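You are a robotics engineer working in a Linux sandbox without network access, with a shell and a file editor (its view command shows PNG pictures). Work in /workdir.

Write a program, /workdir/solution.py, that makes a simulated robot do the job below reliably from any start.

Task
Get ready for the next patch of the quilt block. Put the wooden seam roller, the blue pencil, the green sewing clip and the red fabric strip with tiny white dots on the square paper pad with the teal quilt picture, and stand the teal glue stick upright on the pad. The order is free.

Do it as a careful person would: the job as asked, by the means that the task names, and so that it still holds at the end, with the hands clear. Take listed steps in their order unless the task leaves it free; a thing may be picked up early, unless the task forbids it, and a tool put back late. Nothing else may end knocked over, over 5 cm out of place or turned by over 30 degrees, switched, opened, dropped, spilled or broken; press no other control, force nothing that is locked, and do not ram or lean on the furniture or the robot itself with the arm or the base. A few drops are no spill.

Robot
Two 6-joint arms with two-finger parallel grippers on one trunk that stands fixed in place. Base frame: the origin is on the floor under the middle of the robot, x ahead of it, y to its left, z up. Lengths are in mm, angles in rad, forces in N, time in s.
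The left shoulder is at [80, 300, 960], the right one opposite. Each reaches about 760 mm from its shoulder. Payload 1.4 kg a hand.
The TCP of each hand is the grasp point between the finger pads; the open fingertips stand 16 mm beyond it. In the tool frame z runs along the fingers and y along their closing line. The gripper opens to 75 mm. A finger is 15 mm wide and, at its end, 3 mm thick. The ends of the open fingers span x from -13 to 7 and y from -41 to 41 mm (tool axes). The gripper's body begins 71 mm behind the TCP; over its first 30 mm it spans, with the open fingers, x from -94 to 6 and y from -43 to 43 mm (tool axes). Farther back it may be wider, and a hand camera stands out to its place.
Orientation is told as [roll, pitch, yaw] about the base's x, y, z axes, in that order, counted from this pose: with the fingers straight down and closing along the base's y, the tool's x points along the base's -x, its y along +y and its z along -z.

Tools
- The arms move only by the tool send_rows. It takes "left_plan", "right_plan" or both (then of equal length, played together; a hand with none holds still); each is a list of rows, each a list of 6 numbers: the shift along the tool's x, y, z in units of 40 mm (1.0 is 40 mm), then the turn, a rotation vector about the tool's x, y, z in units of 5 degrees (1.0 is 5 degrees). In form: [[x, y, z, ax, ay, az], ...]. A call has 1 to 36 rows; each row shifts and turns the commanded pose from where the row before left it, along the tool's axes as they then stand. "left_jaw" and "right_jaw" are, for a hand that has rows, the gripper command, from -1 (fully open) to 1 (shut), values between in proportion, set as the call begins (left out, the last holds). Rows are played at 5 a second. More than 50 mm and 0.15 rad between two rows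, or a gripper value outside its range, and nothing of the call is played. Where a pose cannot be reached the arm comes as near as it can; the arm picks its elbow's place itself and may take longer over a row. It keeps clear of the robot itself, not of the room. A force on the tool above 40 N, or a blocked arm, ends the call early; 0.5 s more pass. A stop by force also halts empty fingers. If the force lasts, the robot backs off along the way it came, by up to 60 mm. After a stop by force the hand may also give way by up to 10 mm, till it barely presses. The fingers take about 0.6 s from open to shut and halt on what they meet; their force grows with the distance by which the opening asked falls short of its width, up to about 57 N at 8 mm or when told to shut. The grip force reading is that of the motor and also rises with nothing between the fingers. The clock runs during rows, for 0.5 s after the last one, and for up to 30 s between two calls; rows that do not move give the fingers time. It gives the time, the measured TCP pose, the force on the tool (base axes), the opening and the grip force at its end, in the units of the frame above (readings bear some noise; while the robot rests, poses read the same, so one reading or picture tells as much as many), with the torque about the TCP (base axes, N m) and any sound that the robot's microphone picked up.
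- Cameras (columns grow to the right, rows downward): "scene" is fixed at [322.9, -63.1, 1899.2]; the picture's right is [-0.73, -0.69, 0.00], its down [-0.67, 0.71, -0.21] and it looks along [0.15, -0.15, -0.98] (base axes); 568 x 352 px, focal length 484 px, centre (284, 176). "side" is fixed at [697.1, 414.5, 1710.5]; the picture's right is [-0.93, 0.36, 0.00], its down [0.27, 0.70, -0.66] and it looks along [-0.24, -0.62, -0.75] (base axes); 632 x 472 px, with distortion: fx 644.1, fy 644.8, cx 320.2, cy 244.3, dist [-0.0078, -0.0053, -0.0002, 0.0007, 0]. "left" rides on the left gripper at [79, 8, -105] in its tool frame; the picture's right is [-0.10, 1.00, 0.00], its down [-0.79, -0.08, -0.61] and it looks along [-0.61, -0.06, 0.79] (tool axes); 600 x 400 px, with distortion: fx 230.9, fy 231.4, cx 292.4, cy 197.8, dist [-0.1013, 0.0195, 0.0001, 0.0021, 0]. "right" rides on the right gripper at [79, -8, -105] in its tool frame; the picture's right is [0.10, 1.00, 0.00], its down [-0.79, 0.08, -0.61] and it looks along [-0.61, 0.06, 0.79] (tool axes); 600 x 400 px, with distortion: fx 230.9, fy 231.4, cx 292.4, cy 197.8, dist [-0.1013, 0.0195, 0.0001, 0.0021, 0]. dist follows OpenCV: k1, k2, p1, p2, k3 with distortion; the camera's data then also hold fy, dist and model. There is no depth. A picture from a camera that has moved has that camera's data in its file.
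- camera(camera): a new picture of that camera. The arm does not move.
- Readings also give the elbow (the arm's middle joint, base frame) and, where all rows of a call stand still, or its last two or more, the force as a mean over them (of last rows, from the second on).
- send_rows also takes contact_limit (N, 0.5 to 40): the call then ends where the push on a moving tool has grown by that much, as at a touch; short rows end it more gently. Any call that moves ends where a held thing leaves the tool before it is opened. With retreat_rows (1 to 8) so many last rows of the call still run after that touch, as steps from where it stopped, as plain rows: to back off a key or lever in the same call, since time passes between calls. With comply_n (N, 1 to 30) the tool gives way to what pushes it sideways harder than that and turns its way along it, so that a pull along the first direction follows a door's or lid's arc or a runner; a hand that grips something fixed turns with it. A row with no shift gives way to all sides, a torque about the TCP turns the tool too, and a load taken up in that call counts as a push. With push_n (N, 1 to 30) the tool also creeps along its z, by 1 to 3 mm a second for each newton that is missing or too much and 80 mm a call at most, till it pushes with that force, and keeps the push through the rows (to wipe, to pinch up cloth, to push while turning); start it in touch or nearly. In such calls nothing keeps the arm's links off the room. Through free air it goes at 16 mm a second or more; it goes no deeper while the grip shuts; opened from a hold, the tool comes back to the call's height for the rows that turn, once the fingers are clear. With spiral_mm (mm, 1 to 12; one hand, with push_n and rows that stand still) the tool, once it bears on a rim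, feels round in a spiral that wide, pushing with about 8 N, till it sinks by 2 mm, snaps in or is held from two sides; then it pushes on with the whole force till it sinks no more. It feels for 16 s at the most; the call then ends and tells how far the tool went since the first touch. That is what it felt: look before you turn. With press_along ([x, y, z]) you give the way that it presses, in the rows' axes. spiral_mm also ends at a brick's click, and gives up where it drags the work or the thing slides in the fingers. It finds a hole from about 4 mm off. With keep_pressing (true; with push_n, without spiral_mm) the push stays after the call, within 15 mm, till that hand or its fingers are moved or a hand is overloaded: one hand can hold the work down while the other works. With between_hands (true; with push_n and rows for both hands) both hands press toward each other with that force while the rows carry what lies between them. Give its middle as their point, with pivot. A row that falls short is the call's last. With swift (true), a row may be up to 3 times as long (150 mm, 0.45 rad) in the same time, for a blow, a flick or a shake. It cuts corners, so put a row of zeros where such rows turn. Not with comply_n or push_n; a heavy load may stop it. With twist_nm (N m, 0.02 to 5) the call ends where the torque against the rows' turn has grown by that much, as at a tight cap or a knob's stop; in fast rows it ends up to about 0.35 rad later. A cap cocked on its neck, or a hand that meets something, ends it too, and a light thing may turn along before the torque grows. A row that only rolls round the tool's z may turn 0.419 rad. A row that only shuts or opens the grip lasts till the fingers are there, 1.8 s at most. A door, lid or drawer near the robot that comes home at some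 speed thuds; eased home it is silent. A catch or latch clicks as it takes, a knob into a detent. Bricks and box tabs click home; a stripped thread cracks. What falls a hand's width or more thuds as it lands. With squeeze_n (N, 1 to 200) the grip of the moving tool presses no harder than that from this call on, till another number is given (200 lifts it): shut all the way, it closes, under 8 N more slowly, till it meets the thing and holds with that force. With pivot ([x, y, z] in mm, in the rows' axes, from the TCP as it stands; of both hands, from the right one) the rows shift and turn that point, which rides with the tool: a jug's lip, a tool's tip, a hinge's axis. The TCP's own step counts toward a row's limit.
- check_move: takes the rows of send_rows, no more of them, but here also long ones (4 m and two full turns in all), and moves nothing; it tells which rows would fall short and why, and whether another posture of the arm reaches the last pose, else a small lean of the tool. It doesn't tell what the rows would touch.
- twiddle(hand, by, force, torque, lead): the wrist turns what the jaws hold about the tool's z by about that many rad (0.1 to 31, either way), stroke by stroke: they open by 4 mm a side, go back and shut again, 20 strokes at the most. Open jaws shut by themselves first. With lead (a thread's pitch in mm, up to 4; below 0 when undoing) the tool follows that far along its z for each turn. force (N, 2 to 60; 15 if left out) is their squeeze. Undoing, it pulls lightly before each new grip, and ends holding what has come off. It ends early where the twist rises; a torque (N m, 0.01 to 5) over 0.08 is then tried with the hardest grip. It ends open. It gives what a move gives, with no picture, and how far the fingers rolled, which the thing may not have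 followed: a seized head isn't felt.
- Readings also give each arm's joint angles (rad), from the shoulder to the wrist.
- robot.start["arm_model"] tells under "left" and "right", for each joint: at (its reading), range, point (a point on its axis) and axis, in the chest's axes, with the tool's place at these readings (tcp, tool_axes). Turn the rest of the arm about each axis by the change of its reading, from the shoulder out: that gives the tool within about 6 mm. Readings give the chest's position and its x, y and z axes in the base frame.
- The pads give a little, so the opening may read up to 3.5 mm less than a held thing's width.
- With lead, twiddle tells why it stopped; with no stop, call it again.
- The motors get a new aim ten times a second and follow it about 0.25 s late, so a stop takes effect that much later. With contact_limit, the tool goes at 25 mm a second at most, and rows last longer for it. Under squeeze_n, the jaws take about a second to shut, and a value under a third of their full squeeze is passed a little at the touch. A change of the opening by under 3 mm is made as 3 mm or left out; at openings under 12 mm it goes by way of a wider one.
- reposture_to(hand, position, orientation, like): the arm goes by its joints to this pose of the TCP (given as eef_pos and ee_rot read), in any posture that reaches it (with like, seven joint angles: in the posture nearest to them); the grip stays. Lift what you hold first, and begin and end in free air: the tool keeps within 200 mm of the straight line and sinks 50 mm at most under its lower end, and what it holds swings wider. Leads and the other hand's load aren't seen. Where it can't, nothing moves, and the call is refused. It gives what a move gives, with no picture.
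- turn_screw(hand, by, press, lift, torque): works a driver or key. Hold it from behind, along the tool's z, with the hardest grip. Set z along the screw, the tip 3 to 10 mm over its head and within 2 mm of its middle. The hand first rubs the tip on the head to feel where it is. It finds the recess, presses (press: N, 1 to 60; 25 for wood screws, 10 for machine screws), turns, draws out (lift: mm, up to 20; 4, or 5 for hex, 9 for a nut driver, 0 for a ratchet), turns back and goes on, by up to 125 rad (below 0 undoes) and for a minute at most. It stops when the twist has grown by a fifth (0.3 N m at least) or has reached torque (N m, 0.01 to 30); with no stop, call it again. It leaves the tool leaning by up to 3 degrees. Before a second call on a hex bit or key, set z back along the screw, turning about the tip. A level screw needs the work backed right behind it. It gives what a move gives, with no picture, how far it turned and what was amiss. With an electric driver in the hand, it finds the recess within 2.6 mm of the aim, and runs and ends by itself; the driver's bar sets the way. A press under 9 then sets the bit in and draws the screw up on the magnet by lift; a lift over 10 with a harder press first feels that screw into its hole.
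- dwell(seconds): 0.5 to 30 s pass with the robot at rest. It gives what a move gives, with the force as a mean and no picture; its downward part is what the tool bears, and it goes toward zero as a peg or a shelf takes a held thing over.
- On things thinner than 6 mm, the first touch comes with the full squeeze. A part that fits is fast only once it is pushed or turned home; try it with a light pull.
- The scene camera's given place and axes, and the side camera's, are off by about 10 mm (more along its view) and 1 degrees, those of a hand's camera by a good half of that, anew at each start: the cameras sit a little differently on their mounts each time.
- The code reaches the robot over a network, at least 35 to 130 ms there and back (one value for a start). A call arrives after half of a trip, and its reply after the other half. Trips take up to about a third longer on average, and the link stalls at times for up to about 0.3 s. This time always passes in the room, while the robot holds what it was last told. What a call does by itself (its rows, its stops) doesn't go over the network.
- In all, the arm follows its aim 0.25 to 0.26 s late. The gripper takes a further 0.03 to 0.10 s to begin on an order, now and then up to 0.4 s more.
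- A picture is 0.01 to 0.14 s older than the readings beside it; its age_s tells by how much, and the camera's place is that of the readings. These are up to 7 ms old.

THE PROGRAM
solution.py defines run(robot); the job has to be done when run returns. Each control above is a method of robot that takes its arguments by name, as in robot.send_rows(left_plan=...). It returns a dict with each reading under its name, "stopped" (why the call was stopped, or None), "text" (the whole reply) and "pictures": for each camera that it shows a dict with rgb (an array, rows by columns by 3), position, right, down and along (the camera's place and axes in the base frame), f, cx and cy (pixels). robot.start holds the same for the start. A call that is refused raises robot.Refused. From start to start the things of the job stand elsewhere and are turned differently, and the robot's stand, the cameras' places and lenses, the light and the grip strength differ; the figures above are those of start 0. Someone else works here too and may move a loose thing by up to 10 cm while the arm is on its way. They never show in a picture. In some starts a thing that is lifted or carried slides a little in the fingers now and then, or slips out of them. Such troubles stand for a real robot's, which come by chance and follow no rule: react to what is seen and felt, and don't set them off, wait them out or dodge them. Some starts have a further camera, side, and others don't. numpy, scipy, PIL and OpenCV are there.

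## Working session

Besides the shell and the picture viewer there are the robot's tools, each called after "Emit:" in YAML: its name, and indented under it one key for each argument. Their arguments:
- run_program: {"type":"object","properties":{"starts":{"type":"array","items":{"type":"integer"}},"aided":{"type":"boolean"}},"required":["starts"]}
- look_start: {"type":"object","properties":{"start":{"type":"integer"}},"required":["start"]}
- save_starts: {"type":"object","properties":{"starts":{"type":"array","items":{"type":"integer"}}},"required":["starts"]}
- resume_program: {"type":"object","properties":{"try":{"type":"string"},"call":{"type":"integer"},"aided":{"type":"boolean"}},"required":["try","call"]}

Start 0 reads:
time_s: 0.0
left_eef_pos: [306.0, 299.8, 884.8]
left_ee_rot: [0.005, -0.002, -0.009]
left_force: [-0.1, -1.3, 0.1]
left_wrist_torque: [-0.02, 0.01, -0.01]
left_grip_width: 75.0
left_finger_force: 0.0
left_joint angles: [0.005, 0.138, 0.0, 2.065, 0.937, 1.576, -0.003]
left_elbow: [116.1, 300.1, 1221.1]
right_eef_pos: [308.0, -299.8, 884.3]
right_ee_rot: [-0.004, -0.01, 0.01]
right_force: [0.4, 1.0, -0.2]
right_wrist_torque: [0.0, -0.01, 0.04]
right_grip_width: 75.0
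right_finger_force: 0.1
right_joint angles: [0.005, 0.14, 0.0, 2.065, 0.929, 1.574, -0.005]
right_elbow: [117.1, -300.0, 1221.1]
chest position: [-0.2, 0.1, 960.0]
chest axes: [[1.0, 0.0, 0.0], [0.0, 1.0, 0.0], [0.0, 0.0, 1.0]]
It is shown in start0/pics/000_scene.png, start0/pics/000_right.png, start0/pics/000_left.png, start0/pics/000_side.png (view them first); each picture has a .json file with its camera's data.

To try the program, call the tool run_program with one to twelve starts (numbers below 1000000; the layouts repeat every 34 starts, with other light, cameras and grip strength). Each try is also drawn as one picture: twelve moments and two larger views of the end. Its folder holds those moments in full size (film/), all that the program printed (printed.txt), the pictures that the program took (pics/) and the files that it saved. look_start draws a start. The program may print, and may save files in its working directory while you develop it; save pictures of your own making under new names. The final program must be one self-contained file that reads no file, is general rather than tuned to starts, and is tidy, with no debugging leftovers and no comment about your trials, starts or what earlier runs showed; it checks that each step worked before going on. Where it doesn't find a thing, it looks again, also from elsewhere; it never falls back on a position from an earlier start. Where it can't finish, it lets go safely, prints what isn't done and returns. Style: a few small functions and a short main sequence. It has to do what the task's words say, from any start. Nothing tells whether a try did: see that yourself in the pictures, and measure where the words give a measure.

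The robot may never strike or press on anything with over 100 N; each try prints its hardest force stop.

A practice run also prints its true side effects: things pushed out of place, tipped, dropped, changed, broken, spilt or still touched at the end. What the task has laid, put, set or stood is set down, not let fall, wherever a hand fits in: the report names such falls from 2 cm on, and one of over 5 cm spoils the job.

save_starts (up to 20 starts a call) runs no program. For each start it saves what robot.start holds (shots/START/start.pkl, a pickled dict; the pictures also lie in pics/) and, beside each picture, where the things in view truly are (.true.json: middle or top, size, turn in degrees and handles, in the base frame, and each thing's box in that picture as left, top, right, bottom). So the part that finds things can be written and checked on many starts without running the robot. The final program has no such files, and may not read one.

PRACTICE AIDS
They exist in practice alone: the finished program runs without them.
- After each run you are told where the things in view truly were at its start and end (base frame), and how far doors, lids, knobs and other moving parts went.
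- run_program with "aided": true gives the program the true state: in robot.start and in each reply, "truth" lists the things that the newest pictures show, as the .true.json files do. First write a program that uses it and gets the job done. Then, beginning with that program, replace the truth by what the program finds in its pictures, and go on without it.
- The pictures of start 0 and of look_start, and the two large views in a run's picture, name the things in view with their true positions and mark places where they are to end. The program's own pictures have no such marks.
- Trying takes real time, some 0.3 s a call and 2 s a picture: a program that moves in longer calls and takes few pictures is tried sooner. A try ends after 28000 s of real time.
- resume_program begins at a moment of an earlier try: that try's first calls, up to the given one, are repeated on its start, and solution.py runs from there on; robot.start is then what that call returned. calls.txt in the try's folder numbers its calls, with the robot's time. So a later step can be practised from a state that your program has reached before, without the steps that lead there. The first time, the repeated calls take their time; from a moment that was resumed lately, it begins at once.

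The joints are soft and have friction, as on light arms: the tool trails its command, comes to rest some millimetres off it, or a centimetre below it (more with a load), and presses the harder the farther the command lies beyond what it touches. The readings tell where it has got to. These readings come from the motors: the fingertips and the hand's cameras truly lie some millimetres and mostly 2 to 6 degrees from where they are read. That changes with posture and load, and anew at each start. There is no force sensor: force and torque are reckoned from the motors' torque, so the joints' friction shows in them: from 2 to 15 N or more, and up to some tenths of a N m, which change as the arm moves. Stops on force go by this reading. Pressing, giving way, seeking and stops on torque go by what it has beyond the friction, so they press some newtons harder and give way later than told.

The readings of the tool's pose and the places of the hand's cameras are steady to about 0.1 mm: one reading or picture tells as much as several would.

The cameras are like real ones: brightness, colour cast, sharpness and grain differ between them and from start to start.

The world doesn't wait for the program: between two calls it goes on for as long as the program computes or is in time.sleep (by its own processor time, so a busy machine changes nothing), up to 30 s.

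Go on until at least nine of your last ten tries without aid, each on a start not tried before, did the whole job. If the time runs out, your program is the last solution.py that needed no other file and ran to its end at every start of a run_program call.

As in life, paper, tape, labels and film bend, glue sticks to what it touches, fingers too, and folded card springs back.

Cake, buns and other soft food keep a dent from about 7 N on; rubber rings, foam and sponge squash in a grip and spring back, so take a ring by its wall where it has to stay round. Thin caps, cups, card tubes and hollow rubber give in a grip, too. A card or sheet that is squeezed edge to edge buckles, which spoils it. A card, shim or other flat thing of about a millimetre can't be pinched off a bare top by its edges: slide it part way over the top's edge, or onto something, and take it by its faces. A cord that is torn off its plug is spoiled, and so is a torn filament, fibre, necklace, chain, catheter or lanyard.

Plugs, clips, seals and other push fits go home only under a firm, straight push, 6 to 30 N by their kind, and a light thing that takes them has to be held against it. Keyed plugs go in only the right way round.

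```bash
cd /workdir; ls -laR . | head -50; cat start0/pics/*.json; nproc; free -g; python -V; pip list 2>/dev/null | head -60
```

```text
.:
total 16
drwxr-xr-x  4 agent agent 4096 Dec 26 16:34 .
drwxr-xr-x 22 root  root  4096 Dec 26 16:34 ..
drwxr-xr-x  2 agent agent 4096 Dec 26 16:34 pics
drwxr-xr-x  3 agent agent 4096 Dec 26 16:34 start0

./pics:
total 8
drwxr-xr-x 2 agent agent 4096 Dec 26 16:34 .
drwxr-xr-x 4 agent agent 4096 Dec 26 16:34 ..

./start0:
total 12
drwxr-xr-x 3 agent agent 4096 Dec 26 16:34 .
drwxr-xr-x 4 agent agent 4096 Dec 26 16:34 ..
drwxr-xr-x 2 agent agent 4096 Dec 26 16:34 pics

./start0/pics:
total 1392
drwxr-xr-x 2 agent agent   4096 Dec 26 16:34 .
drwxr-xr-x 3 agent agent   4096 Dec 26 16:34 ..
-rw-r--r-- 1 agent agent    274 Jan  1  1970 000_left.json
-rw-r--r-- 1 agent agent 319990 Jan  1  1970 000_left.png
-rw-r--r-- 1 agent agent    275 Jan  1  1970 000_right.json
-rw-r--r-- 1 agent agent 352973 Jan  1  1970 000_right.png
-rw-r--r-- 1 agent agent    194 Jan  1  1970 000_scene.json
-rw-r--r-- 1 agent agent 326224 Jan  1  1970 000_scene.png
-rw-r--r-- 1 agent agent    276 Jan  1  1970 000_side.json
-rw-r--r-- 1 agent agent 389572 Jan  1  1970 000_side.png
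{"position": [226.7, 306.5, 990.8], "right": [0.1067, 0.9943, 0.0053], "down": [0.7849, -0.0874, 0.6134], "along": [0.6104, -0.0612, -0.7897], "f": 230.9, "cx": 292.4, "cy": 197.8, "fy": 231.4, "dist": [-0.1013, 0.0195, 0.0001, 0.0021, 0], "model": "radial", "age_s": 0.122}{"position": [227.5, -307.8, 988.2], "right": [-0.1083, 0.9941, -0.0052], "down": [0.7795, 0.0881, 0.6203], "along": [0.6171, 0.0632, -0.7844], "f": 230.9, "cx": 292.4, "cy": 197.8, "fy": 231.4, "dist": [-0.1013, 0.0195, 0.0001, 0.0021, 0], "model": "radial", "age_s": 0.117}{"position": [322.9, -63.1, 1899.2], "right": [-0.7257, -0.688, 0.0], "down": [-0.6721, 0.709, -0.2136], "along": [0.1469, -0.155, -0.9769], "f": 483.6, "cx": 284.0, "cy": 176.0, "age_s": 0.124}{"position": [697.1, 414.5, 1710.5], "right": [-0.9343, 0.3564, 0.0], "down": [0.2677, 0.7018, -0.6602], "along": [-0.2353, -0.6168, -0.7511], "f": 644.1, "cx": 320.2, "cy": 244.3, "fy": 644.8, "dist": [-0.0078, -0.0053, -0.0002, 0.0007, 0], "model": "radial", "age_s": 0.114}2
               total        used        free      shared  buff/cache   available
Mem:               3           0           3           0           0           3
Swap:              0           0           0
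Python 3.13.15
```

View /workdir/start0/pics/000_scene.png

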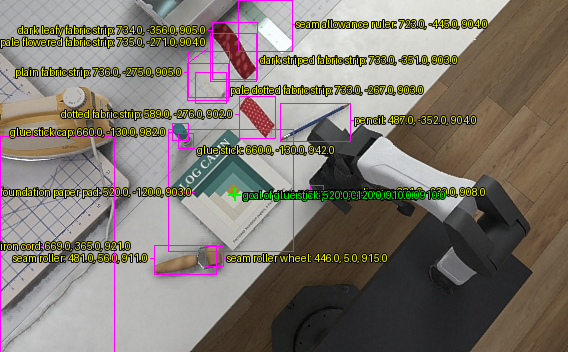

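View /workdir/start0/pics/000_side.png

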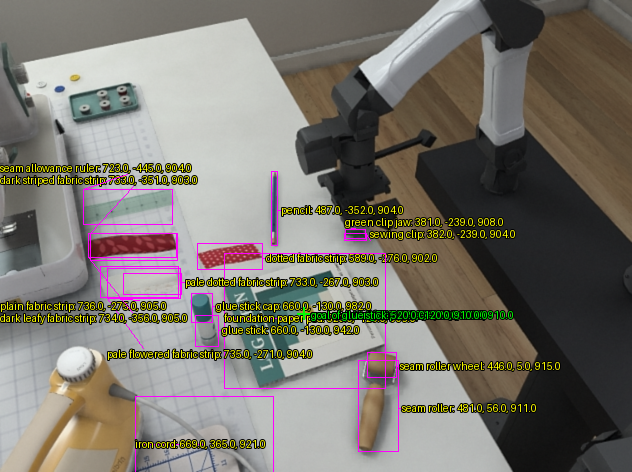

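View /workdir/start0/pics/000_left.png

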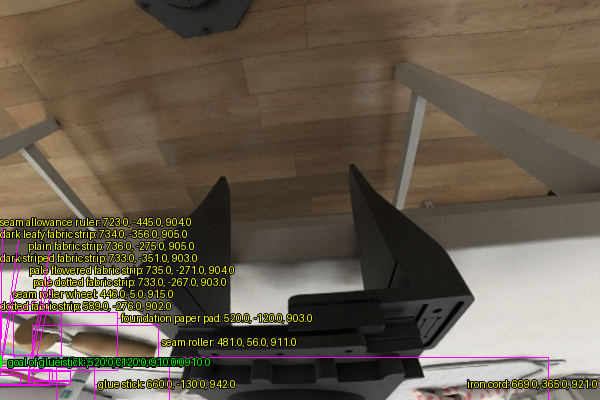

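View /workdir/start0/pics/000_right.png

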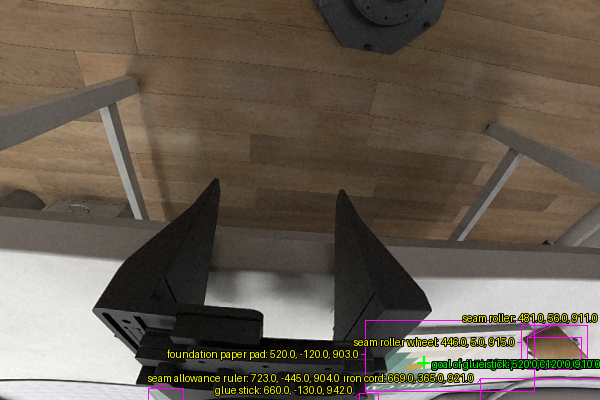

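Emit:
save_starts:
  starts: [0,1,2,3,4,5,6,7,8,9,10,11,12,13,14,15,16,17,18,19]

```text
shots/0: start.pkl, pics/000_scene.true.json, pics/000_right.true.json, pics/000_left.true.json, pics/000_side.true.json
shots/1: start.pkl, pics/000_scene.true.json, pics/000_right.true.json, pics/000_left.true.json, pics/000_side.true.json
shots/2: start.pkl, pics/000_scene.true.json, pics/000_right.true.json, pics/000_left.true.json, pics/000_side.true.json
shots/3: start.pkl, pics/000_scene.true.json, pics/000_right.true.json, pics/000_left.true.json, pics/000_side.true.json
shots/4: start.pkl, pics/000_scene.true.json, pics/000_right.true.json, pics/000_left.true.json, pics/000_side.true.json
shots/5: start.pkl, pics/000_scene.true.json, pics/000_right.true.json, pics/000_left.true.json, pics/000_side.true.json
shots/6: start.pkl, pics/000_scene.true.json, pics/000_right.true.json, pics/000_left.true.json, pics/000_side.true.json
shots/7: start.pkl, pics/000_scene.true.json, pics/000_right.true.json, pics/000_left.true.json, pics/000_side.true.json
shots/8: start.pkl, pics/000_scene.true.json, pics/000_right.true.json, pics/000_left.true.json, pics/000_side.true.json
shots/9: start.pkl, pics/000_scene.true.json, pics/000_right.true.json, pics/000_left.true.json, pics/000_side.true.json
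shots/10: start.pkl, pics/000_scene.true.json, pics/000_right.true.json, pics/000_left.true.json, pics/000_side.true.json
shots/11: start.pkl, pics/000_scene.true.json, pics/000_right.true.json, pics/000_left.true.json, pics/000_side.true.json
shots/12: start.pkl, pics/000_scene.true.json, pics/000_right.true.json, pics/000_left.true.json, pics/000_side.true.json
shots/13: start.pkl, pics/000_scene.true.json, pics/000_right.true.json, pics/000_left.true.json, pics/000_side.true.json
shots/14: start.pkl, pics/000_scene.true.json, pics/000_right.true.json, pics/000_left.true.json, pics/000_side.true.json
shots/15: start.pkl, pics/000_scene.true.json, pics/000_right.true.json, pics/000_left.true.json, pics/000_side.true.json
shots/16: start.pkl, pics/000_scene.true.json, pics/000_right.true.json, pics/000_left.true.json, pics/000_side.true.json
shots/17: start.pkl, pics/000_scene.true.json, pics/000_right.true.json, pics/000_left.true.json, pics/000_side.true.json
shots/18: start.pkl, pics/000_scene.true.json, pics/000_right.true.json, pics/000_left.true.json, pics/000_side.true.json
shots/19: start.pkl, pics/000_scene.true.json, pics/000_right.true.json, pics/000_left.true.json, pics/000_side.true.json
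```

```bash
cd /workdir; ls shots/0 shots/0/pics shots/1/pics; cat shots/0/pics/000_scene.true.json; python -c "
import pickle
s=pickle.load(open('shots/0/start.pkl','rb'))
for k,v in s.items():
    if k=='pictures':
        for c,p in v.items(): print(c,{a:(b if a!='rgb' else b.shape) for a,b in p.items()})
    else: print(k,':',v)
"; python -c "
import numpy,scipy,cv2,PIL;print(numpy.__version__,scipy.__version__,cv2.__version__,PIL.__version__)
import pkgutil;print([m.name for m in pkgutil.iter_modules() if 'site-packages' in str(m.module_finder)])"
```

```text
shots/0:
pics
start.pkl

shots/0/pics:
000_left.json
000_left.png
000_left.true.json
000_right.json
000_right.png
000_right.true.json
000_scene.json
000_scene.png
000_scene.true.json
000_side.json
000_side.png
000_side.true.json

shots/1/pics:
000_left.json
000_left.png
000_left.true.json
000_right.json
000_right.png
000_right.true.json
000_scene.json
000_scene.png
000_scene.true.json
000_side.json
000_side.png
000_side.true.json
{"time_s": 0.0, "things": [{"name": "dotted fabric strip", "centre": [589.0, -276.0, 902.0], "corners": [[632.0, -261.0, 900.0], [540.0, -252.0, 900.0], [546.0, -288.0, 900.0], [638.0, -298.0, 900.0]], "top_z": 905.0, "own_corners": [[540.0, -252.0, 900.0], [546.0, -288.0, 900.0], [638.0, -298.0, 900.0], [632.0, -261.0, 900.0]], "lies_open": 1.0, "box": [239, 96, 275, 138]}, {"name": "foundation paper pad", "centre": [520.0, -120.0, 903.0], "size": [184.0, 190.0, 7.0], "yaw": -90.0, "tilt": 0, "foot_top_z": [900.0, 907.0], "box": [168, 129, 293, 251]}, {"name": "seam roller", "centre": [481.0, 56.0, 911.0], "size": [124.0, 48.0, 23.0], "yaw": -124.0, "tilt": 3, "foot_top_z": [896.0, 926.0], "box": [154, 245, 216, 274]}, {"name": "pencil", "centre": [487.0, -352.0, 904.0], "size": [172.0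, 8.0, 8.0], "yaw": -109.0, "tilt": 0, "foot_top_z": [900.0, 908.0], "box": [280, 103, 350, 141]}, {"name": "sewing clip", "centre": [382.0, -239.0, 904.0], "size": [34.0, 12.0, 8.0], "yaw": 166.0, "tilt": 0, "foot_top_z": [900.0, 908.0]}, {"name": "glue stick", "centre": [660.0, -130.0, 942.0], "size": [25.0, 25.0, 80.0], "yaw": -90.0, "tilt": 0, "foot_top_z": [902.0, 982.0], "box": [178, 133, 193, 148]}, {"name": "green clip jaw", "centre": [381.0, -239.0, 908.0], "moves": "turns", "axis": [0.25, 0.97, 0.0], "pivot": [384.0, -239.0, 908.0], "now": -0.0, "shut_open": [0.0, 36.0], "box": [310, 185, 323, 199]}, {"name": "seam roller wheel", "centre": [446.0, 5.0, 915.0], "moves": "turns", "axis": [0.83, -0.56, 0.0], "pivot": [446.0, 5.0, 915.0], "now": 9.5, "shut_open": [0.0, 360.0], "box": [205, 246, 223, 266]}, {"name": "iron cord", "centre": [669.0, 365.0, 921.0], "corners": [[800.0, 678.0, 955.0], [649.0, 629.0, 906.0], [673.0, 66.0, 932.0], [765.0, -4.0, 1016.0]], "top_z": 1016.0, "box": [0, 136, 114, 352]}, {"name": "glue stick cap", "centre": [660.0, -130.0, 982.0], "size": [25.0, 24.0, 35.0], "yaw": -90.0, "tilt": 0, "foot_top_z": [965.0, 999.0], "box": [172, 123, 188, 140]}, {"name": "pale dotted fabric strip", "centre": [733.0, -267.0, 903.0], "corners": [[788.0, -261.0, 903.0], [680.0, -233.0, 903.0], [678.0, -270.0, 903.0], [787.0, -298.0, 903.0]], "top_z": 904.0, "own_corners": [[680.0, -233.0, 903.0], [678.0, -270.0, 903.0], [787.0, -298.0, 903.0], [788.0, -261.0, 903.0]], "lies_open": 1.0, "box": [195, 72, 226, 103]}, {"name": "pale flowered fabric strip", "centre": [735.0, -271.0, 904.0], "corners": [[789.0, -258.0, 903.0], [678.0, -244.0, 904.0], [681.0, -281.0, 903.0], [792.0, -295.0, 903.0]], "top_z": 907.0, "own_corners": [[678.0, -244.0, 904.0], [681.0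, -281.0, 903.0], [792.0, -295.0, 903.0], [789.0, -258.0, 903.0]], "lies_open": 1.0, "box": [187, 63, 228, 100]}, {"name": "dark striped fabric strip", "centre": [733.0, -351.0, 903.0], "corners": [[801.0, -345.0, 904.0], [666.0, -317.0, 903.0], [665.0, -354.0, 903.0], [800.0, -382.0, 904.0]], "top_z": 905.0, "own_corners": [[666.0, -317.0, 903.0], [665.0, -354.0, 903.0], [800.0, -382.0, 904.0], [801.0, -345.0, 904.0]], "lies_open": 1.0, "box": [210, 33, 256, 81]}, {"name": "plain fabric strip", "centre": [736.0, -275.0, 905.0], "corners": [[790.0, -261.0, 904.0], [678.0, -251.0, 907.0], [682.0, -286.0, 903.0], [794.0, -298.0, 903.0]], "top_z": 911.0, "own_corners": [[678.0, -251.0, 907.0], [682.0, -286.0, 903.0], [794.0, -298.0, 903.0], [790.0, -261.0, 904.0]], "lies_open": 1.0, "box": [188, 51, 229, 97]}, {"name": "dark leafy fabric strip", "centre": [734.0, -356.0, 905.0], "corners": [[802.0, -352.0, 905.0], [668.0, -321.0, 904.0], [666.0, -357.0, 903.0], [800.0, -388.0, 903.0]], "top_z": 908.0, "own_corners": [[668.0, -321.0, 904.0], [666.0, -357.0, 903.0], [800.0, -388.0, 903.0], [802.0, -352.0, 905.0]], "lies_open": 1.0, "box": [212, 22, 257, 79]}, {"name": "seam allowance ruler", "centre": [723.0, -445.0, 904.0], "size": [152.0, 38.0, 3.0], "yaw": -4.0, "tilt": 0, "foot_top_z": [902.0, 905.0], "box": [238, 0, 292, 51]}]}stopped : None
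text : time_s: 0.0
left_eef_pos: [306.0, 299.8, 884.8]
left_ee_rot: [0.005, -0.002, -0.009]
left_force: [-0.1, -1.3, 0.1]
left_wrist_torque: [-0.02, 0.01, -0.01]
left_grip_width: 75.0
left_finger_force: 0.0
left_joint angles: [0.005, 0.138, 0.0, 2.065, 0.937, 1.576, -0.003]
left_elbow: [116.1, 300.1, 1221.1]
right_eef_pos: [308.0, -299.8, 884.3]
right_ee_rot: [-0.004, -0.01, 0.01]
right_force: [0.4, 1.0, -0.2]
right_wrist_torque: [0.0, -0.01, 0.04]
right_grip_width: 75.0
right_finger_force: 0.1
right_joint angles: [0.005, 0.14, 0.0, 2.065, 0.929, 1.574, -0.005]
right_elbow: [117.1, -300.0, 1221.1]
chest position: [-0.2, 0.1, 960.0]
chest axes: [[1.0, 0.0, 0.0], [0.0, 1.0, 0.0], [0.0, 0.0, 1.0]]
time_s : 0.0
left_eef_pos : [306.0, 299.8, 884.8]
left_ee_rot : [0.005, -0.002, -0.009]
left_force : [-0.1, -1.3, 0.1]
left_wrist_torque : [-0.02, 0.01, -0.01]
left_grip_width : 75.0
left_finger_force : 0.0
left_joint angles : [0.005, 0.138, 0.0, 2.065, 0.937, 1.576, -0.003]
left_elbow : [116.1, 300.1, 1221.1]
right_eef_pos : [308.0, -299.8, 884.3]
right_ee_rot : [-0.004, -0.01, 0.01]
right_force : [0.4, 1.0, -0.2]
right_wrist_torque : [0.0, -0.01, 0.04]
right_grip_width : 75.0
right_finger_force : 0.1
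right_joint angles : [0.005, 0.14, 0.0, 2.065, 0.929, 1.574, -0.005]
right_elbow : [117.1, -300.0, 1221.1]
chest position : [-0.2, 0.1, 960.0]
chest axes : [[1.0, 0.0, 0.0], [0.0, 1.0, 0.0], [0.0, 0.0, 1.0]]
scene {'position': array([ 322.9,  -63.1, 1899.2]), 'right': array([-0.7257, -0.688 ,  0.    ]), 'down': array([-0.6721,  0.709 , -0.2136]), 'along': array([ 0.1469, -0.155 , -0.9769]), 'f': 483.6, 'cx': 284.0, 'cy': 176.0, 'age_s': 0.124, 'rgb': (352, 568, 3)}
right {'position': array([ 227.5, -307.8,  988.2]), 'right': array([-0.1083,  0.9941, -0.0052]), 'down': array([0.7795, 0.0881, 0.6203]), 'along': array([ 0.6171,  0.0632, -0.7844]), 'f': 230.9, 'cx': 292.4, 'cy': 197.8, 'fy': 231.4, 'dist': array([-1.013e-01,  1.950e-02,  1.000e-04,  2.100e-03,  0.000e+00]), 'model': 'radial', 'age_s': 0.117, 'rgb': (400, 600, 3)}
left {'position': array([226.7, 306.5, 990.8]), 'right': array([0.1067, 0.9943, 0.0053]), 'down': array([ 0.7849, -0.0874,  0.6134]), 'along': array([ 0.6104, -0.0612, -0.7897]), 'f': 230.9, 'cx': 292.4, 'cy': 197.8, 'fy': 231.4, 'dist': array([-1.013e-01,  1.950e-02,  1.000e-04,  2.100e-03,  0.000e+00]), 'model': 'radial', 'age_s': 0.122, 'rgb': (400, 600, 3)}
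side {'position': array([ 697.1,  414.5, 1710.5]), 'right': array([-0.9343,  0.3564,  0.    ]), 'down': array([ 0.2677,  0.7018, -0.6602]), 'along': array([-0.2353, -0.6168, -0.7511]), 'f': 644.1, 'cx': 320.2, 'cy': 244.3, 'fy': 644.8, 'dist': array([-0.0078, -0.0053, -0.0002,  0.0007,  0.    ]), 'model': 'radial', 'age_s': 0.114, 'rgb': (472, 632, 3)}
arm_model : {'left': {'at': [0.00524, 0.13823, 0.0, 2.06385, 0.93707, 1.57603, -0.00419], 'range': [[-2.58309, 3.01942], [-1.53589, 2.05949], [0.0, 0.0], [0.03491, 3.05433], [-1.53589, 1.53589], [0.03491, 3.10669], [-2.05949, 2.05949]], 'point': [[60.0, 300.0, -40.9], [80.0, 299.9, 0.0], [80.0, 299.9, 0.0], [116.4, 299.7, 261.5], [349.6, 298.5, 165.3], [389.2, 298.3, 91.4], [349.8, 298.7, 56.0]], 'axis': [[0.0, 0.0, -1.0], [0.0052, 1.0, 0.0], [0.0, 0.0, 0.0], [0.0052, 1.0, 0.0], [0.0052, 1.0, 0.0], [1.0, -0.0052, 0.0023], [-0.0023, -0.0052, 1.0]], 'slides': [False, False, False, False, False, False, False], 'tcp': [306.1, 299.8, -75.1], 'tool_axes': [[-1.0, 0.0094, -0.0023], [0.0094, 0.9999, 0.0052], [0.0023, 0.0052, -1.0]]}, 'right': {'at': [0.00524, 0.13893, 0.0, 2.0642, 0.92782, 1.57481, -0.00576], 'range': [[-2.58309, 3.01942], [-1.53589, 2.05949], [0.0, 0.0], [0.03491, 3.05433], [-1.53589, 1.53589], [0.03491, 3.10669], [-2.05949, 2.05949]], 'point': [[60.0, -300.0, -40.9], [80.0, -299.9, 0.0], [80.0, -299.9, 0.0], [116.6, -299.7, 261.5], [349.6, -298.5, 165.0], [389.9, -298.3, 91.5], [350.8, -298.6, 55.7]], 'axis': [[0.0, 0.0, 1.0], [-0.0052, 1.0, 0.0], [0.0, 0.0, 0.0], [-0.0052, 1.0, 0.0], [-0.0052, 1.0, 0.0], [-0.9999, -0.0052, -0.0106], [0.0106, -0.004, -0.9999]], 'slides': [False, False, False, False, False, False, False], 'tcp': [308.2, -299.6, -75.7], 'tool_axes': [[-0.9999, -0.0109, -0.0106], [-0.0109, 0.9999,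 -0.0041], [0.0106, -0.004, -0.9999]]}}
2.3.5 1.16.1 4.12.0 12.3.0
['OpenGL', 'PIL', 'absl', 'etils', 'fsspec', 'glfw', 'importlib_resources', 'mujoco', 'numpy', 'scipy', 'typing_extensions', 'zipp']
```

```bash
cd /workdir; mkdir -p dev; cat > dev/mont.py <<'E'
import pickle,numpy as np,cv2,json,sys
from PIL import Image
def load(i): return pickle.load(open(f'/workdir/shots/{i}/start.pkl','rb'))
def mont(ims,cols,W=None,H=None):
    W=W or max(i.shape[1] for i in ims);H=H or max(i.shape[0] for i in ims)
    rows=(len(ims)+cols-1)//cols
    M=np.zeros((rows*H,cols*W,3),np.uint8)
    for k,i in enumerate(ims):
        i=i[:H,:W]
        M[k//cols*H:k//cols*H+i.shape[0],k%cols*W:k%cols*W+i.shape[1]]=i
    return M
E
cd dev; python -c "
from mont import *
for b in range(0,20,6):
    ims=[]
    for i in range(b,min(20,b+6)):
        s=load(i);im=s['pictures']['scene']['rgb'].copy();cv2.putText(im,str(i),(5,20),0,0.7,(255,255,0),2);ims.append(im)
    Image.fromarray(mont(ims,2)).save(f'm{b}.png')
for i in range(20):
    s=load(i);p=s['pictures']['scene']
    print(i,list(s['pictures']),p['position'],p['along'],p['f'],p['rgb'].shape,'dist' in p,s['left_eef_pos'],s['right_eef_pos'],s['chest position'],s['pictures']['left']['f'],s['pictures']['left']['rgb'].shape)
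    T={}
    for c in s['pictures']:
        for t in json.load(open(f'../shots/{i}/pics/000_{c}.true.json'))['things']: T[t['name']]=t
    for n in ['foundation paper pad','seam roller','pencil','sewing clip','glue stick','dotted fabric strip']:
        t=T.get(n)
        print('    ',n,t and (t['centre'],t.get('size'),t.get('yaw'),t.get('tilt'),t.get('corners')))
"
```

```text
0 ['scene', 'right', 'left', 'side'] [ 322.9  -63.1 1899.2] [ 0.1469 -0.155  -0.9769] 483.6 (352, 568, 3) False [306.0, 299.8, 884.8] [308.0, -299.8, 884.3] [-0.2, 0.1, 960.0] 230.9 (400, 600, 3)
     foundation paper pad ([520.0, -120.0, 903.0], [184.0, 190.0, 7.0], -90.0, 0, None)
     seam roller ([481.0, 56.0, 911.0], [124.0, 48.0, 23.0], -124.0, 3, None)
     pencil ([487.0, -352.0, 904.0], [172.0, 8.0, 8.0], -109.0, 0, None)
     sewing clip ([382.0, -239.0, 904.0], [34.0, 12.0, 8.0], 166.0, 0, None)
     glue stick ([660.0, -130.0, 942.0], [25.0, 25.0, 80.0], -90.0, 0, None)
     dotted fabric strip ([589.0, -276.0, 902.0], None, None, None, [[632.0, -261.0, 900.0], [540.0, -252.0, 900.0], [546.0, -288.0, 900.0], [638.0, -298.0, 900.0]])
1 ['scene', 'right', 'left', 'side'] [ 453.  -300.9 1974.4] [-0.0405  0.4083 -0.9119] 483.6 (352, 568, 3) False [305.5, 300.4, 1033.0] [237.8, -461.4, 1034.2] [0.2, -0.0, 960.2] 230.9 (400, 600, 3)
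     foundation paper pad ([434.0, 230.0, 903.0], [184.0, 190.0, 7.0], -163.0, 0, None)
     seam roller ([483.0, 490.0, 911.0], [124.0, 48.0, 23.0], -71.0, 3, None)
     pencil ([406.0, -46.0, 904.0], [172.0, 8.0, 8.0], -107.0, 0, None)
     sewing clip ([519.0, 3.0, 904.0], [34.0, 12.0, 8.0], -75.0, 0, None)
     glue stick ([610.0, 220.0, 942.0], [25.0, 25.0, 80.0], -90.0, 0, None)
     dotted fabric strip ([539.0, 74.0, 902.0], None, None, None, [[582.0, 89.0, 900.0], [490.0, 98.0, 900.0], [496.0, 62.0, 900.0], [588.0, 52.0, 900.0]])
2 ['scene', 'right', 'left', 'side'] [ 278.6   35.8 1916.8] [ 0.1828  0.1576 -0.9704] 418.2 (352, 568, 3) False [305.9, 298.0, 885.3] [307.2, -302.3, 884.7] [0.1, 0.0, 959.9] 230.9 (400, 600, 3)
     foundation paper pad ([503.0, 273.0, 903.0], [184.0, 190.0, 7.0], -80.0, 0, None)
     seam roller ([477.0, 435.0, 911.0], [124.0, 48.0, 23.0], 169.0, 3, None)
     pencil ([488.0, 59.0, 904.0], [172.0, 8.0, 8.0], -159.0, 0, None)
     sewing clip ([499.0, 135.0, 904.0], [34.0, 12.0, 8.0], 84.0, 0, None)
     glue stick ([660.0, 270.0, 942.0], [25.0, 25.0, 80.0], -90.0, 0, None)
     dotted fabric strip ([589.0, 124.0, 902.0], None, None, None, [[632.0, 139.0, 900.0], [540.0, 148.0, 900.0], [546.0, 112.0, 900.0], [638.0, 102.0, 900.0]])
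3 ['scene', 'right', 'left', 'side'] [ 254.8 -244.3 1930.2] [ 0.1199  0.2731 -0.9545] 408.6 (352, 568, 3) False [305.6, 299.9, 1033.7] [240.4, -463.3, 1034.6] [-0.0, 0.1, 959.9] 230.9 (400, 600, 3)
     foundation paper pad ([404.0, 202.0, 903.0], [184.0, 190.0, 7.0], -136.0, 0, None)
     seam roller ([458.0, 429.0, 911.0], [124.0, 48.0, 23.0], -178.0, 3, None)
     pencil ([416.0, -177.0, 904.0], [172.0, 8.0, 8.0], 158.0, 0, None)
     sewing clip ([374.0, -86.0, 904.0], [34.0, 12.0, 8.0], -48.0, 0, None)
     glue stick ([610.0, 120.0, 942.0], [25.0, 25.0, 80.0], -90.0, 0, None)
     dotted fabric strip ([539.0, -26.0, 902.0], None, None, None, [[582.0, -11.0, 900.0], [490.0, -2.0, 900.0], [496.0, -38.0, 900.0], [588.0, -48.0, 900.0]])
4 ['scene', 'right', 'left', 'side'] [ 285.6 -189.9 1937.7] [ 0.0724  0.1876 -0.9796] 385.9 (352, 568, 3) False [306.6, 302.0, 1032.6] [239.2, -465.0, 1034.9] [-0.2, 0.1, 959.9] 230.9 (400, 600, 3)
     foundation paper pad ([385.0, 128.0, 903.0], [184.0, 190.0, 7.0], 16.0, 0, None)
     seam roller ([431.0, 380.0, 911.0], [124.0, 48.0, 23.0], -147.0, 3, None)
     pencil ([371.0, -188.0, 904.0], [172.0, 8.0, 8.0], -180.0, 9, None)
     sewing clip ([360.0, -61.0, 904.0], [34.0, 12.0, 8.0], 18.0, 0, None)
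     glue stick ([610.0, 120.0, 942.0], [25.0, 25.0, 80.0], -90.0, 0, None)
     dotted fabric strip ([539.0, -26.0, 902.0], None, None, None, [[582.0, -11.0, 900.0], [490.0, -2.0, 900.0], [496.0, -38.0, 900.0], [588.0, -48.0, 900.0]])
5 ['scene', 'right', 'left', 'side'] [ 201.9 -460.  2164.7] [ 0.2021  0.2685 -0.9418] 483.6 (352, 568, 3) False [305.9, 301.5, 884.6] [307.0, -299.2, 884.6] [0.2, 0.1, 959.8] 230.9 (400, 600, 3)
     foundation paper pad ([485.0, -123.0, 903.0], [184.0, 190.0, 7.0], -11.0, 0, None)
     seam roller ([530.0, 149.0, 911.0], [124.0, 48.0, 23.0], 24.0, 3, None)
     pencil ([586.0, -359.0, 905.0], [172.0, 8.0, 8.0], 41.0, 1, None)
     sewing clip ([429.0, -362.0, 904.0], [34.0, 12.0, 8.0], 138.0, 0, None)
     glue stick ([660.0, -130.0, 942.0], [25.0, 25.0, 80.0], -90.0, 0, None)
     dotted fabric strip ([589.0, -276.0, 902.0], None, None, None, [[632.0, -261.0, 900.0], [540.0, -252.0, 900.0], [546.0, -288.0, 900.0], [638.0, -298.0, 900.0]])
6 ['scene', 'right', 'left', 'side'] [ 362.7 -250.8 1948.2] [ 0.0549  0.3243 -0.9444] 479.8 (352, 568, 3) False [306.3, 300.1, 1033.1] [237.6, -461.3, 1034.0] [-0.1, -0.1, 959.9] 230.9 (400, 600, 3)
     foundation paper pad ([404.0, 190.0, 903.0], [184.0, 190.0, 7.0], 49.0, 0, None)
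     seam roller ([491.0, 430.0, 911.0], [124.0, 48.0, 23.0], 175.0, 3, None)
     pencil ([371.0, -118.0, 904.0], [172.0, 8.0, 8.0], 28.0, 0, None)
     sewing clip ([421.0, -38.0, 904.0], [34.0, 12.0, 8.0], 67.0, 0, None)
     glue stick ([610.0, 120.0, 942.0], [25.0, 25.0, 80.0], -90.0, 0, None)
     dotted fabric strip ([539.0, -26.0, 902.0], None, None, None, [[582.0, -11.0, 900.0], [490.0, -2.0, 900.0], [496.0, -38.0, 900.0], [588.0, -48.0, 900.0]])
7 ['scene', 'right', 'left', 'side'] [ 279.9 -409.  2233.4] [ 0.0873  0.3272 -0.9409] 483.6 (352, 568, 3) False [305.3, 300.2, 1033.3] [237.0, -463.3, 1034.5] [-0.1, 0.1, 960.0] 230.9 (400, 600, 3)
     foundation paper pad ([460.0, 117.0, 903.0], [184.0, 190.0, 7.0], -13.0, 0, None)
     seam roller ([476.0, 324.0, 911.0], [124.0, 48.0, 23.0], -130.0, 3, None)
     pencil ([509.0, -227.0, 904.0], [172.0, 8.0, 8.0], -144.0, 0, None)
     sewing clip ([340.0, -87.0, 904.0], [34.0, 12.0, 8.0], 159.0, 0, None)
     glue stick ([610.0, 120.0, 942.0], [25.0, 25.0, 80.0], -90.0, 0, None)
     dotted fabric strip ([539.0, -26.0, 902.0], None, None, None, [[582.0, -11.0, 900.0], [490.0, -2.0, 900.0], [496.0, -38.0, 900.0], [588.0, -48.0, 900.0]])
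8 ['scene', 'right', 'left', 'side'] [ 390.8   54.  1929. ] [ 0.0078 -0.2051 -0.9787] 403.7 (352, 568, 3) False [306.2, 300.7, 1032.9] [237.8, -461.1, 1034.2] [0.0, -0.0, 959.9] 230.9 (400, 600, 3)
     foundation paper pad ([452.0, -59.0, 903.0], [184.0, 190.0, 7.0], -91.0, 0, None)
     seam roller ([440.0, 122.0, 911.0], [124.0, 48.0, 23.0], -54.0, 3, None)
     pencil ([517.0, -388.0, 904.0], [172.0, 8.0, 8.0], -126.0, 0, None)
     sewing clip ([330.0, -242.0, 904.0], [34.0, 12.0, 8.0], 175.0, 0, None)
     glue stick ([610.0, -80.0, 942.0], [25.0, 25.0, 80.0], -90.0, 0, None)
     dotted fabric strip ([539.0, -226.0, 902.0], None, None, None, [[582.0, -211.0, 900.0], [490.0, -202.0, 900.0], [496.0, -238.0, 900.0], [588.0, -248.0, 900.0]])
9 ['scene', 'right', 'left', 'side'] [ 241.1 -296.6 1903.5] [ 0.1558  0.3176 -0.9353] 483.6 (352, 568, 3) False [305.5, 300.3, 1032.9] [237.6, -463.0, 1034.7] [-0.0, 0.1, 960.1] 230.9 (400, 600, 3)
     foundation paper pad ([430.0, 134.0, 903.0], [184.0, 190.0, 7.0], 3.0, 0, None)
     seam roller ([448.0, 350.0, 911.0], [124.0, 48.0, 23.0], -99.0, 3, None)
     pencil ([381.0, -56.0, 904.0], [172.0, 8.0, 8.0], 169.0, 0, None)
     sewing clip ([413.0, -151.0, 904.0], [34.0, 12.0, 8.0], -168.0, 0, None)
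     glue stick ([610.0, 120.0, 942.0], [25.0, 25.0, 80.0], -90.0, 0, None)
     dotted fabric strip ([539.0, -26.0, 902.0], None, None, None, [[582.0, -11.0, 900.0], [490.0, -2.0, 900.0], [496.0, -38.0, 900.0], [588.0, -48.0, 900.0]])
10 ['scene', 'right', 'left', 'side'] [  63.2  137.3 2215.3] [ 0.3497 -0.0504 -0.9355] 483.6 (352, 568, 3) False [306.4, 299.0, 884.9] [307.4, -299.7, 884.7] [0.1, 0.1, 960.0] 230.9 (400, 600, 3)
     foundation paper pad ([455.0, 188.0, 903.0], [184.0, 190.0, 7.0], 81.0, 0, None)
     seam roller ([543.0, 427.0, 911.0], [124.0, 48.0, 23.0], 25.0, 3, None)
     pencil ([427.0, -14.0, 904.0], [172.0, 8.0, 8.0], -33.0, 0, None)
     sewing clip ([477.0, -106.0, 904.0], [34.0, 12.0, 8.0], -96.0, 0, None)
     glue stick ([660.0, 170.0, 942.0], [25.0, 25.0, 80.0], -90.0, 0, None)
     dotted fabric strip ([589.0, 24.0, 902.0], None, None, None, [[632.0, 39.0, 900.0], [540.0, 48.0, 900.0], [546.0, 12.0, 900.0], [638.0, 2.0, 900.0]])
11 ['scene', 'right', 'left', 'side'] [ 189.2   84.8 1864.7] [ 0.1727 -0.2138 -0.9615] 349.6 (352, 568, 3) False [305.2, 297.8, 1033.5] [236.4, -462.7, 1034.8] [-0.1, -0.2, 960.0] 230.9 (400, 600, 3)
     foundation paper pad ([465.0, -7.0, 903.0], [184.0, 190.0, 7.0], -94.0, 0, None)
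     seam roller ([454.0, 197.0, 911.0], [124.0, 48.0, 23.0], 116.0, 3, None)
     pencil ([488.0, -328.0, 904.0], [172.0, 8.0, 8.0], -94.0, 0, None)
     sewing clip ([381.0, -289.0, 904.0], [34.0, 12.0, 8.0], 172.0, 0, None)
     glue stick ([610.0, -30.0, 942.0], [25.0, 25.0, 80.0], -90.0, 0, None)
     dotted fabric strip ([539.0, -176.0, 902.0], None, None, None, [[582.0, -161.0, 900.0], [490.0, -152.0, 900.0], [496.0, -188.0, 900.0], [588.0, -198.0, 900.0]])
12 ['scene', 'right', 'left', 'side'] [  65.1  -32.3 2206. ] [ 0.2844 -0.0071 -0.9587] 483.6 (352, 568, 3) False [305.5, 301.3, 1032.7] [236.5, -464.3, 1034.6] [-0.0, 0.1, 960.1] 230.9 (400, 600, 3)
     foundation paper pad ([424.0, -67.0, 903.0], [184.0, 190.0, 7.0], 6.0, 0, None)
     seam roller ([368.0, 108.0, 911.0], [124.0, 48.0, 23.0], -140.0, 3, None)
     pencil ([456.0, -347.0, 904.0], [172.0, 8.0, 8.0], 24.0, 0, None)
     sewing clip ([323.0, -235.0, 904.0], [34.0, 12.0, 8.0], 48.0, 0, None)
     glue stick ([610.0, -80.0, 942.0], [25.0, 25.0, 80.0], -90.0, 0, None)
     dotted fabric strip ([539.0, -226.0, 902.0], None, None, None, [[582.0, -211.0, 900.0], [490.0, -202.0, 900.0], [496.0, -238.0, 900.0], [588.0, -248.0, 900.0]])
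13 ['scene', 'right', 'left', 'side'] [ 489.2    2.5 1968.1] [-0.0912 -0.017  -0.9957] 377.3 (352, 568, 3) False [305.7, 300.0, 1032.8] [240.1, -463.2, 1034.4] [-0.0, 0.1, 959.9] 230.9 (400, 600, 3)
     foundation paper pad ([403.0, 135.0, 903.0], [184.0, 190.0, 7.0], -5.0, 0, None)
     seam roller ([488.0, 381.0, 911.0], [124.0, 48.0, 23.0], -60.0, 3, None)
     pencil ([363.0, -149.0, 904.0], [172.0, 8.0, 8.0], -111.0, 0, None)
     sewing clip ([386.0, -36.0, 904.0], [34.0, 12.0, 8.0], 149.0, 0, None)
     glue stick ([610.0, 120.0, 942.0], [25.0, 25.0, 80.0], -90.0, 0, None)
     dotted fabric strip ([539.0, -26.0, 902.0], None, None, None, [[582.0, -11.0, 900.0], [490.0, -2.0, 900.0], [496.0, -38.0, 900.0], [588.0, -48.0, 900.0]])
14 ['scene', 'right', 'left', 'side'] [ 423.2 -208.3 1864.4] [ 0.0261  0.3899 -0.9205] 483.6 (352, 568, 3) False [307.1, 298.8, 884.6] [302.9, -298.9, 884.5] [0.0, -0.0, 960.0] 230.9 (400, 600, 3)
     foundation paper pad ([515.0, 265.0, 903.0], [184.0, 190.0, 7.0], 97.0, 0, None)
     seam roller ([540.0, 399.0, 911.0], [124.0, 48.0, 23.0], 179.0, 3, None)
     pencil ([570.0, 1.0, 905.0], [172.0, 8.0, 8.0], -4.0, 1, None)
     sewing clip ([410.0, 23.0, 904.0], [34.0, 12.0, 8.0], -77.0, 0, None)
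     glue stick ([660.0, 270.0, 942.0], [25.0, 25.0, 80.0], -90.0, 0, None)
     dotted fabric strip ([589.0, 124.0, 902.0], None, None, None, [[632.0, 139.0, 900.0], [540.0, 148.0, 900.0], [546.0, 112.0, 900.0], [638.0, 102.0, 900.0]])
15 ['scene', 'right', 'left', 'side'] [ 187.8 -110.9 1912.6] [ 0.2451  0.019  -0.9693] 377.7 (352, 568, 3) False [305.1, 300.8, 1032.8] [237.9, -461.2, 1034.3] [-0.2, -0.2, 960.0] 230.9 (400, 600, 3)
     foundation paper pad ([450.0, -69.0, 903.0], [184.0, 190.0, 7.0], -167.0, 0, None)
     seam roller ([506.0, 122.0, 911.0], [124.0, 48.0, 23.0], 55.0, 3, None)
     pencil ([469.0, -433.0, 904.0], [172.0, 8.0, 8.0], -82.0, 0, None)
     sewing clip ([344.0, -230.0, 904.0], [34.0, 12.0, 8.0], -94.0, 0, None)
     glue stick ([610.0, -80.0, 942.0], [25.0, 25.0, 80.0], -90.0, 0, None)
     dotted fabric strip ([539.0, -226.0, 902.0], None, None, None, [[582.0, -211.0, 900.0], [490.0, -202.0, 900.0], [496.0, -238.0, 900.0], [588.0, -248.0, 900.0]])
16 ['scene', 'right', 'left', 'side'] [ 187.5   19.9 1874. ] [ 0.2071 -0.1634 -0.9646] 390.8 (352, 568, 3) False [316.8, 300.7, 1032.9] [237.2, -463.3, 1034.7] [-0.1, -0.2, 959.8] 230.9 (400, 600, 3)
     foundation paper pad ([470.0, -20.0, 903.0], [184.0, 190.0, 7.0], -90.0, 0, None)
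     seam roller ([377.0, 123.0, 911.0], [124.0, 48.0, 23.0], 162.0, 3, None)
     pencil ([371.0, -292.0, 904.0], [172.0, 8.0, 8.0], -74.0, 0, None)
     sewing clip ([430.0, -190.0, 904.0], [34.0, 12.0, 8.0], 67.0, 0, None)
     glue stick ([610.0, -30.0, 942.0], [25.0, 25.0, 80.0], -90.0, 0, None)
     dotted fabric strip ([539.0, -176.0, 902.0], None, None, None, [[582.0, -161.0, 900.0], [490.0, -152.0, 900.0], [496.0, -188.0, 900.0], [588.0, -198.0, 900.0]])
17 ['scene', 'right', 'left', 'side'] [ 171.8 -408.5 2154.2] [ 0.2114  0.2399 -0.9475] 483.6 (352, 568, 3) False [305.7, 300.1, 885.1] [306.9, -299.9, 884.3] [-0.2, -0.1, 960.1] 230.9 (400, 600, 3)
     foundation paper pad ([453.0, -125.0, 903.0], [184.0, 190.0, 7.0], -82.0, 0, None)
     seam roller ([445.0, 42.0, 911.0], [124.0, 48.0, 23.0], 151.0, 3, None)
     pencil ([480.0, -380.0, 904.0], [172.0, 8.0, 8.0], -177.0, 0, None)
     sewing clip ([535.0, -332.0, 904.0], [34.0, 12.0, 8.0], 177.0, 0, None)
     glue stick ([660.0, -130.0, 942.0], [25.0, 25.0, 80.0], -90.0, 0, None)
     dotted fabric strip ([589.0, -276.0, 902.0], None, None, None, [[632.0, -261.0, 900.0], [540.0, -252.0, 900.0], [546.0, -288.0, 900.0], [638.0, -298.0, 900.0]])
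18 ['scene', 'right', 'left', 'side'] [ 210.6   36.  1895. ] [ 0.3033 -0.1783 -0.9361] 418.9 (352, 568, 3) False [304.3, 300.2, 885.8] [306.2, -299.6, 884.0] [0.0, 0.1, 959.9] 230.9 (400, 600, 3)
     foundation paper pad ([446.0, -84.0, 903.0], [184.0, 190.0, 7.0], 42.0, 0, None)
     seam roller ([509.0, 138.0, 911.0], [124.0, 48.0, 23.0], -22.0, 3, None)
     pencil ([576.0, -408.0, 904.0], [172.0, 8.0, 8.0], -78.0, 0, None)
     sewing clip ([501.0, -292.0, 904.0], [34.0, 12.0, 8.0], 120.0, 0, None)
     glue stick ([660.0, -130.0, 942.0], [25.0, 25.0, 80.0], -90.0, 0, None)
     dotted fabric strip ([589.0, -276.0, 902.0], None, None, None, [[632.0, -261.0, 900.0], [540.0, -252.0, 900.0], [546.0, -288.0, 900.0], [638.0, -298.0, 900.0]])
19 ['scene', 'right', 'left', 'side'] [ 121.4  205.7 1957.6] [ 0.1891 -0.1659 -0.9678] 451.6 (352, 568, 3) False [305.9, 300.3, 1033.1] [238.0, -461.1, 1034.3] [-0.2, 0.0, 959.9] 230.9 (400, 600, 3)
     foundation paper pad ([422.0, 229.0, 903.0], [184.0, 190.0, 7.0], -170.0, 0, None)
     seam roller ([400.0, 474.0, 911.0], [124.0, 48.0, 23.0], -140.0, 3, None)
     pencil ([356.0, -95.0, 904.0], [172.0, 8.0, 8.0], 38.0, 0, None)
     sewing clip ([440.0, 33.0, 904.0], [34.0, 12.0, 8.0], 67.0, 0, None)
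     glue stick ([610.0, 220.0, 942.0], [25.0, 25.0, 80.0], -90.0, 0, None)
     dotted fabric strip ([539.0, 74.0, 902.0], None, None, None, [[582.0, 89.0, 900.0], [490.0, 98.0, 900.0], [496.0, 62.0, 900.0], [588.0, 52.0, 900.0]])
```

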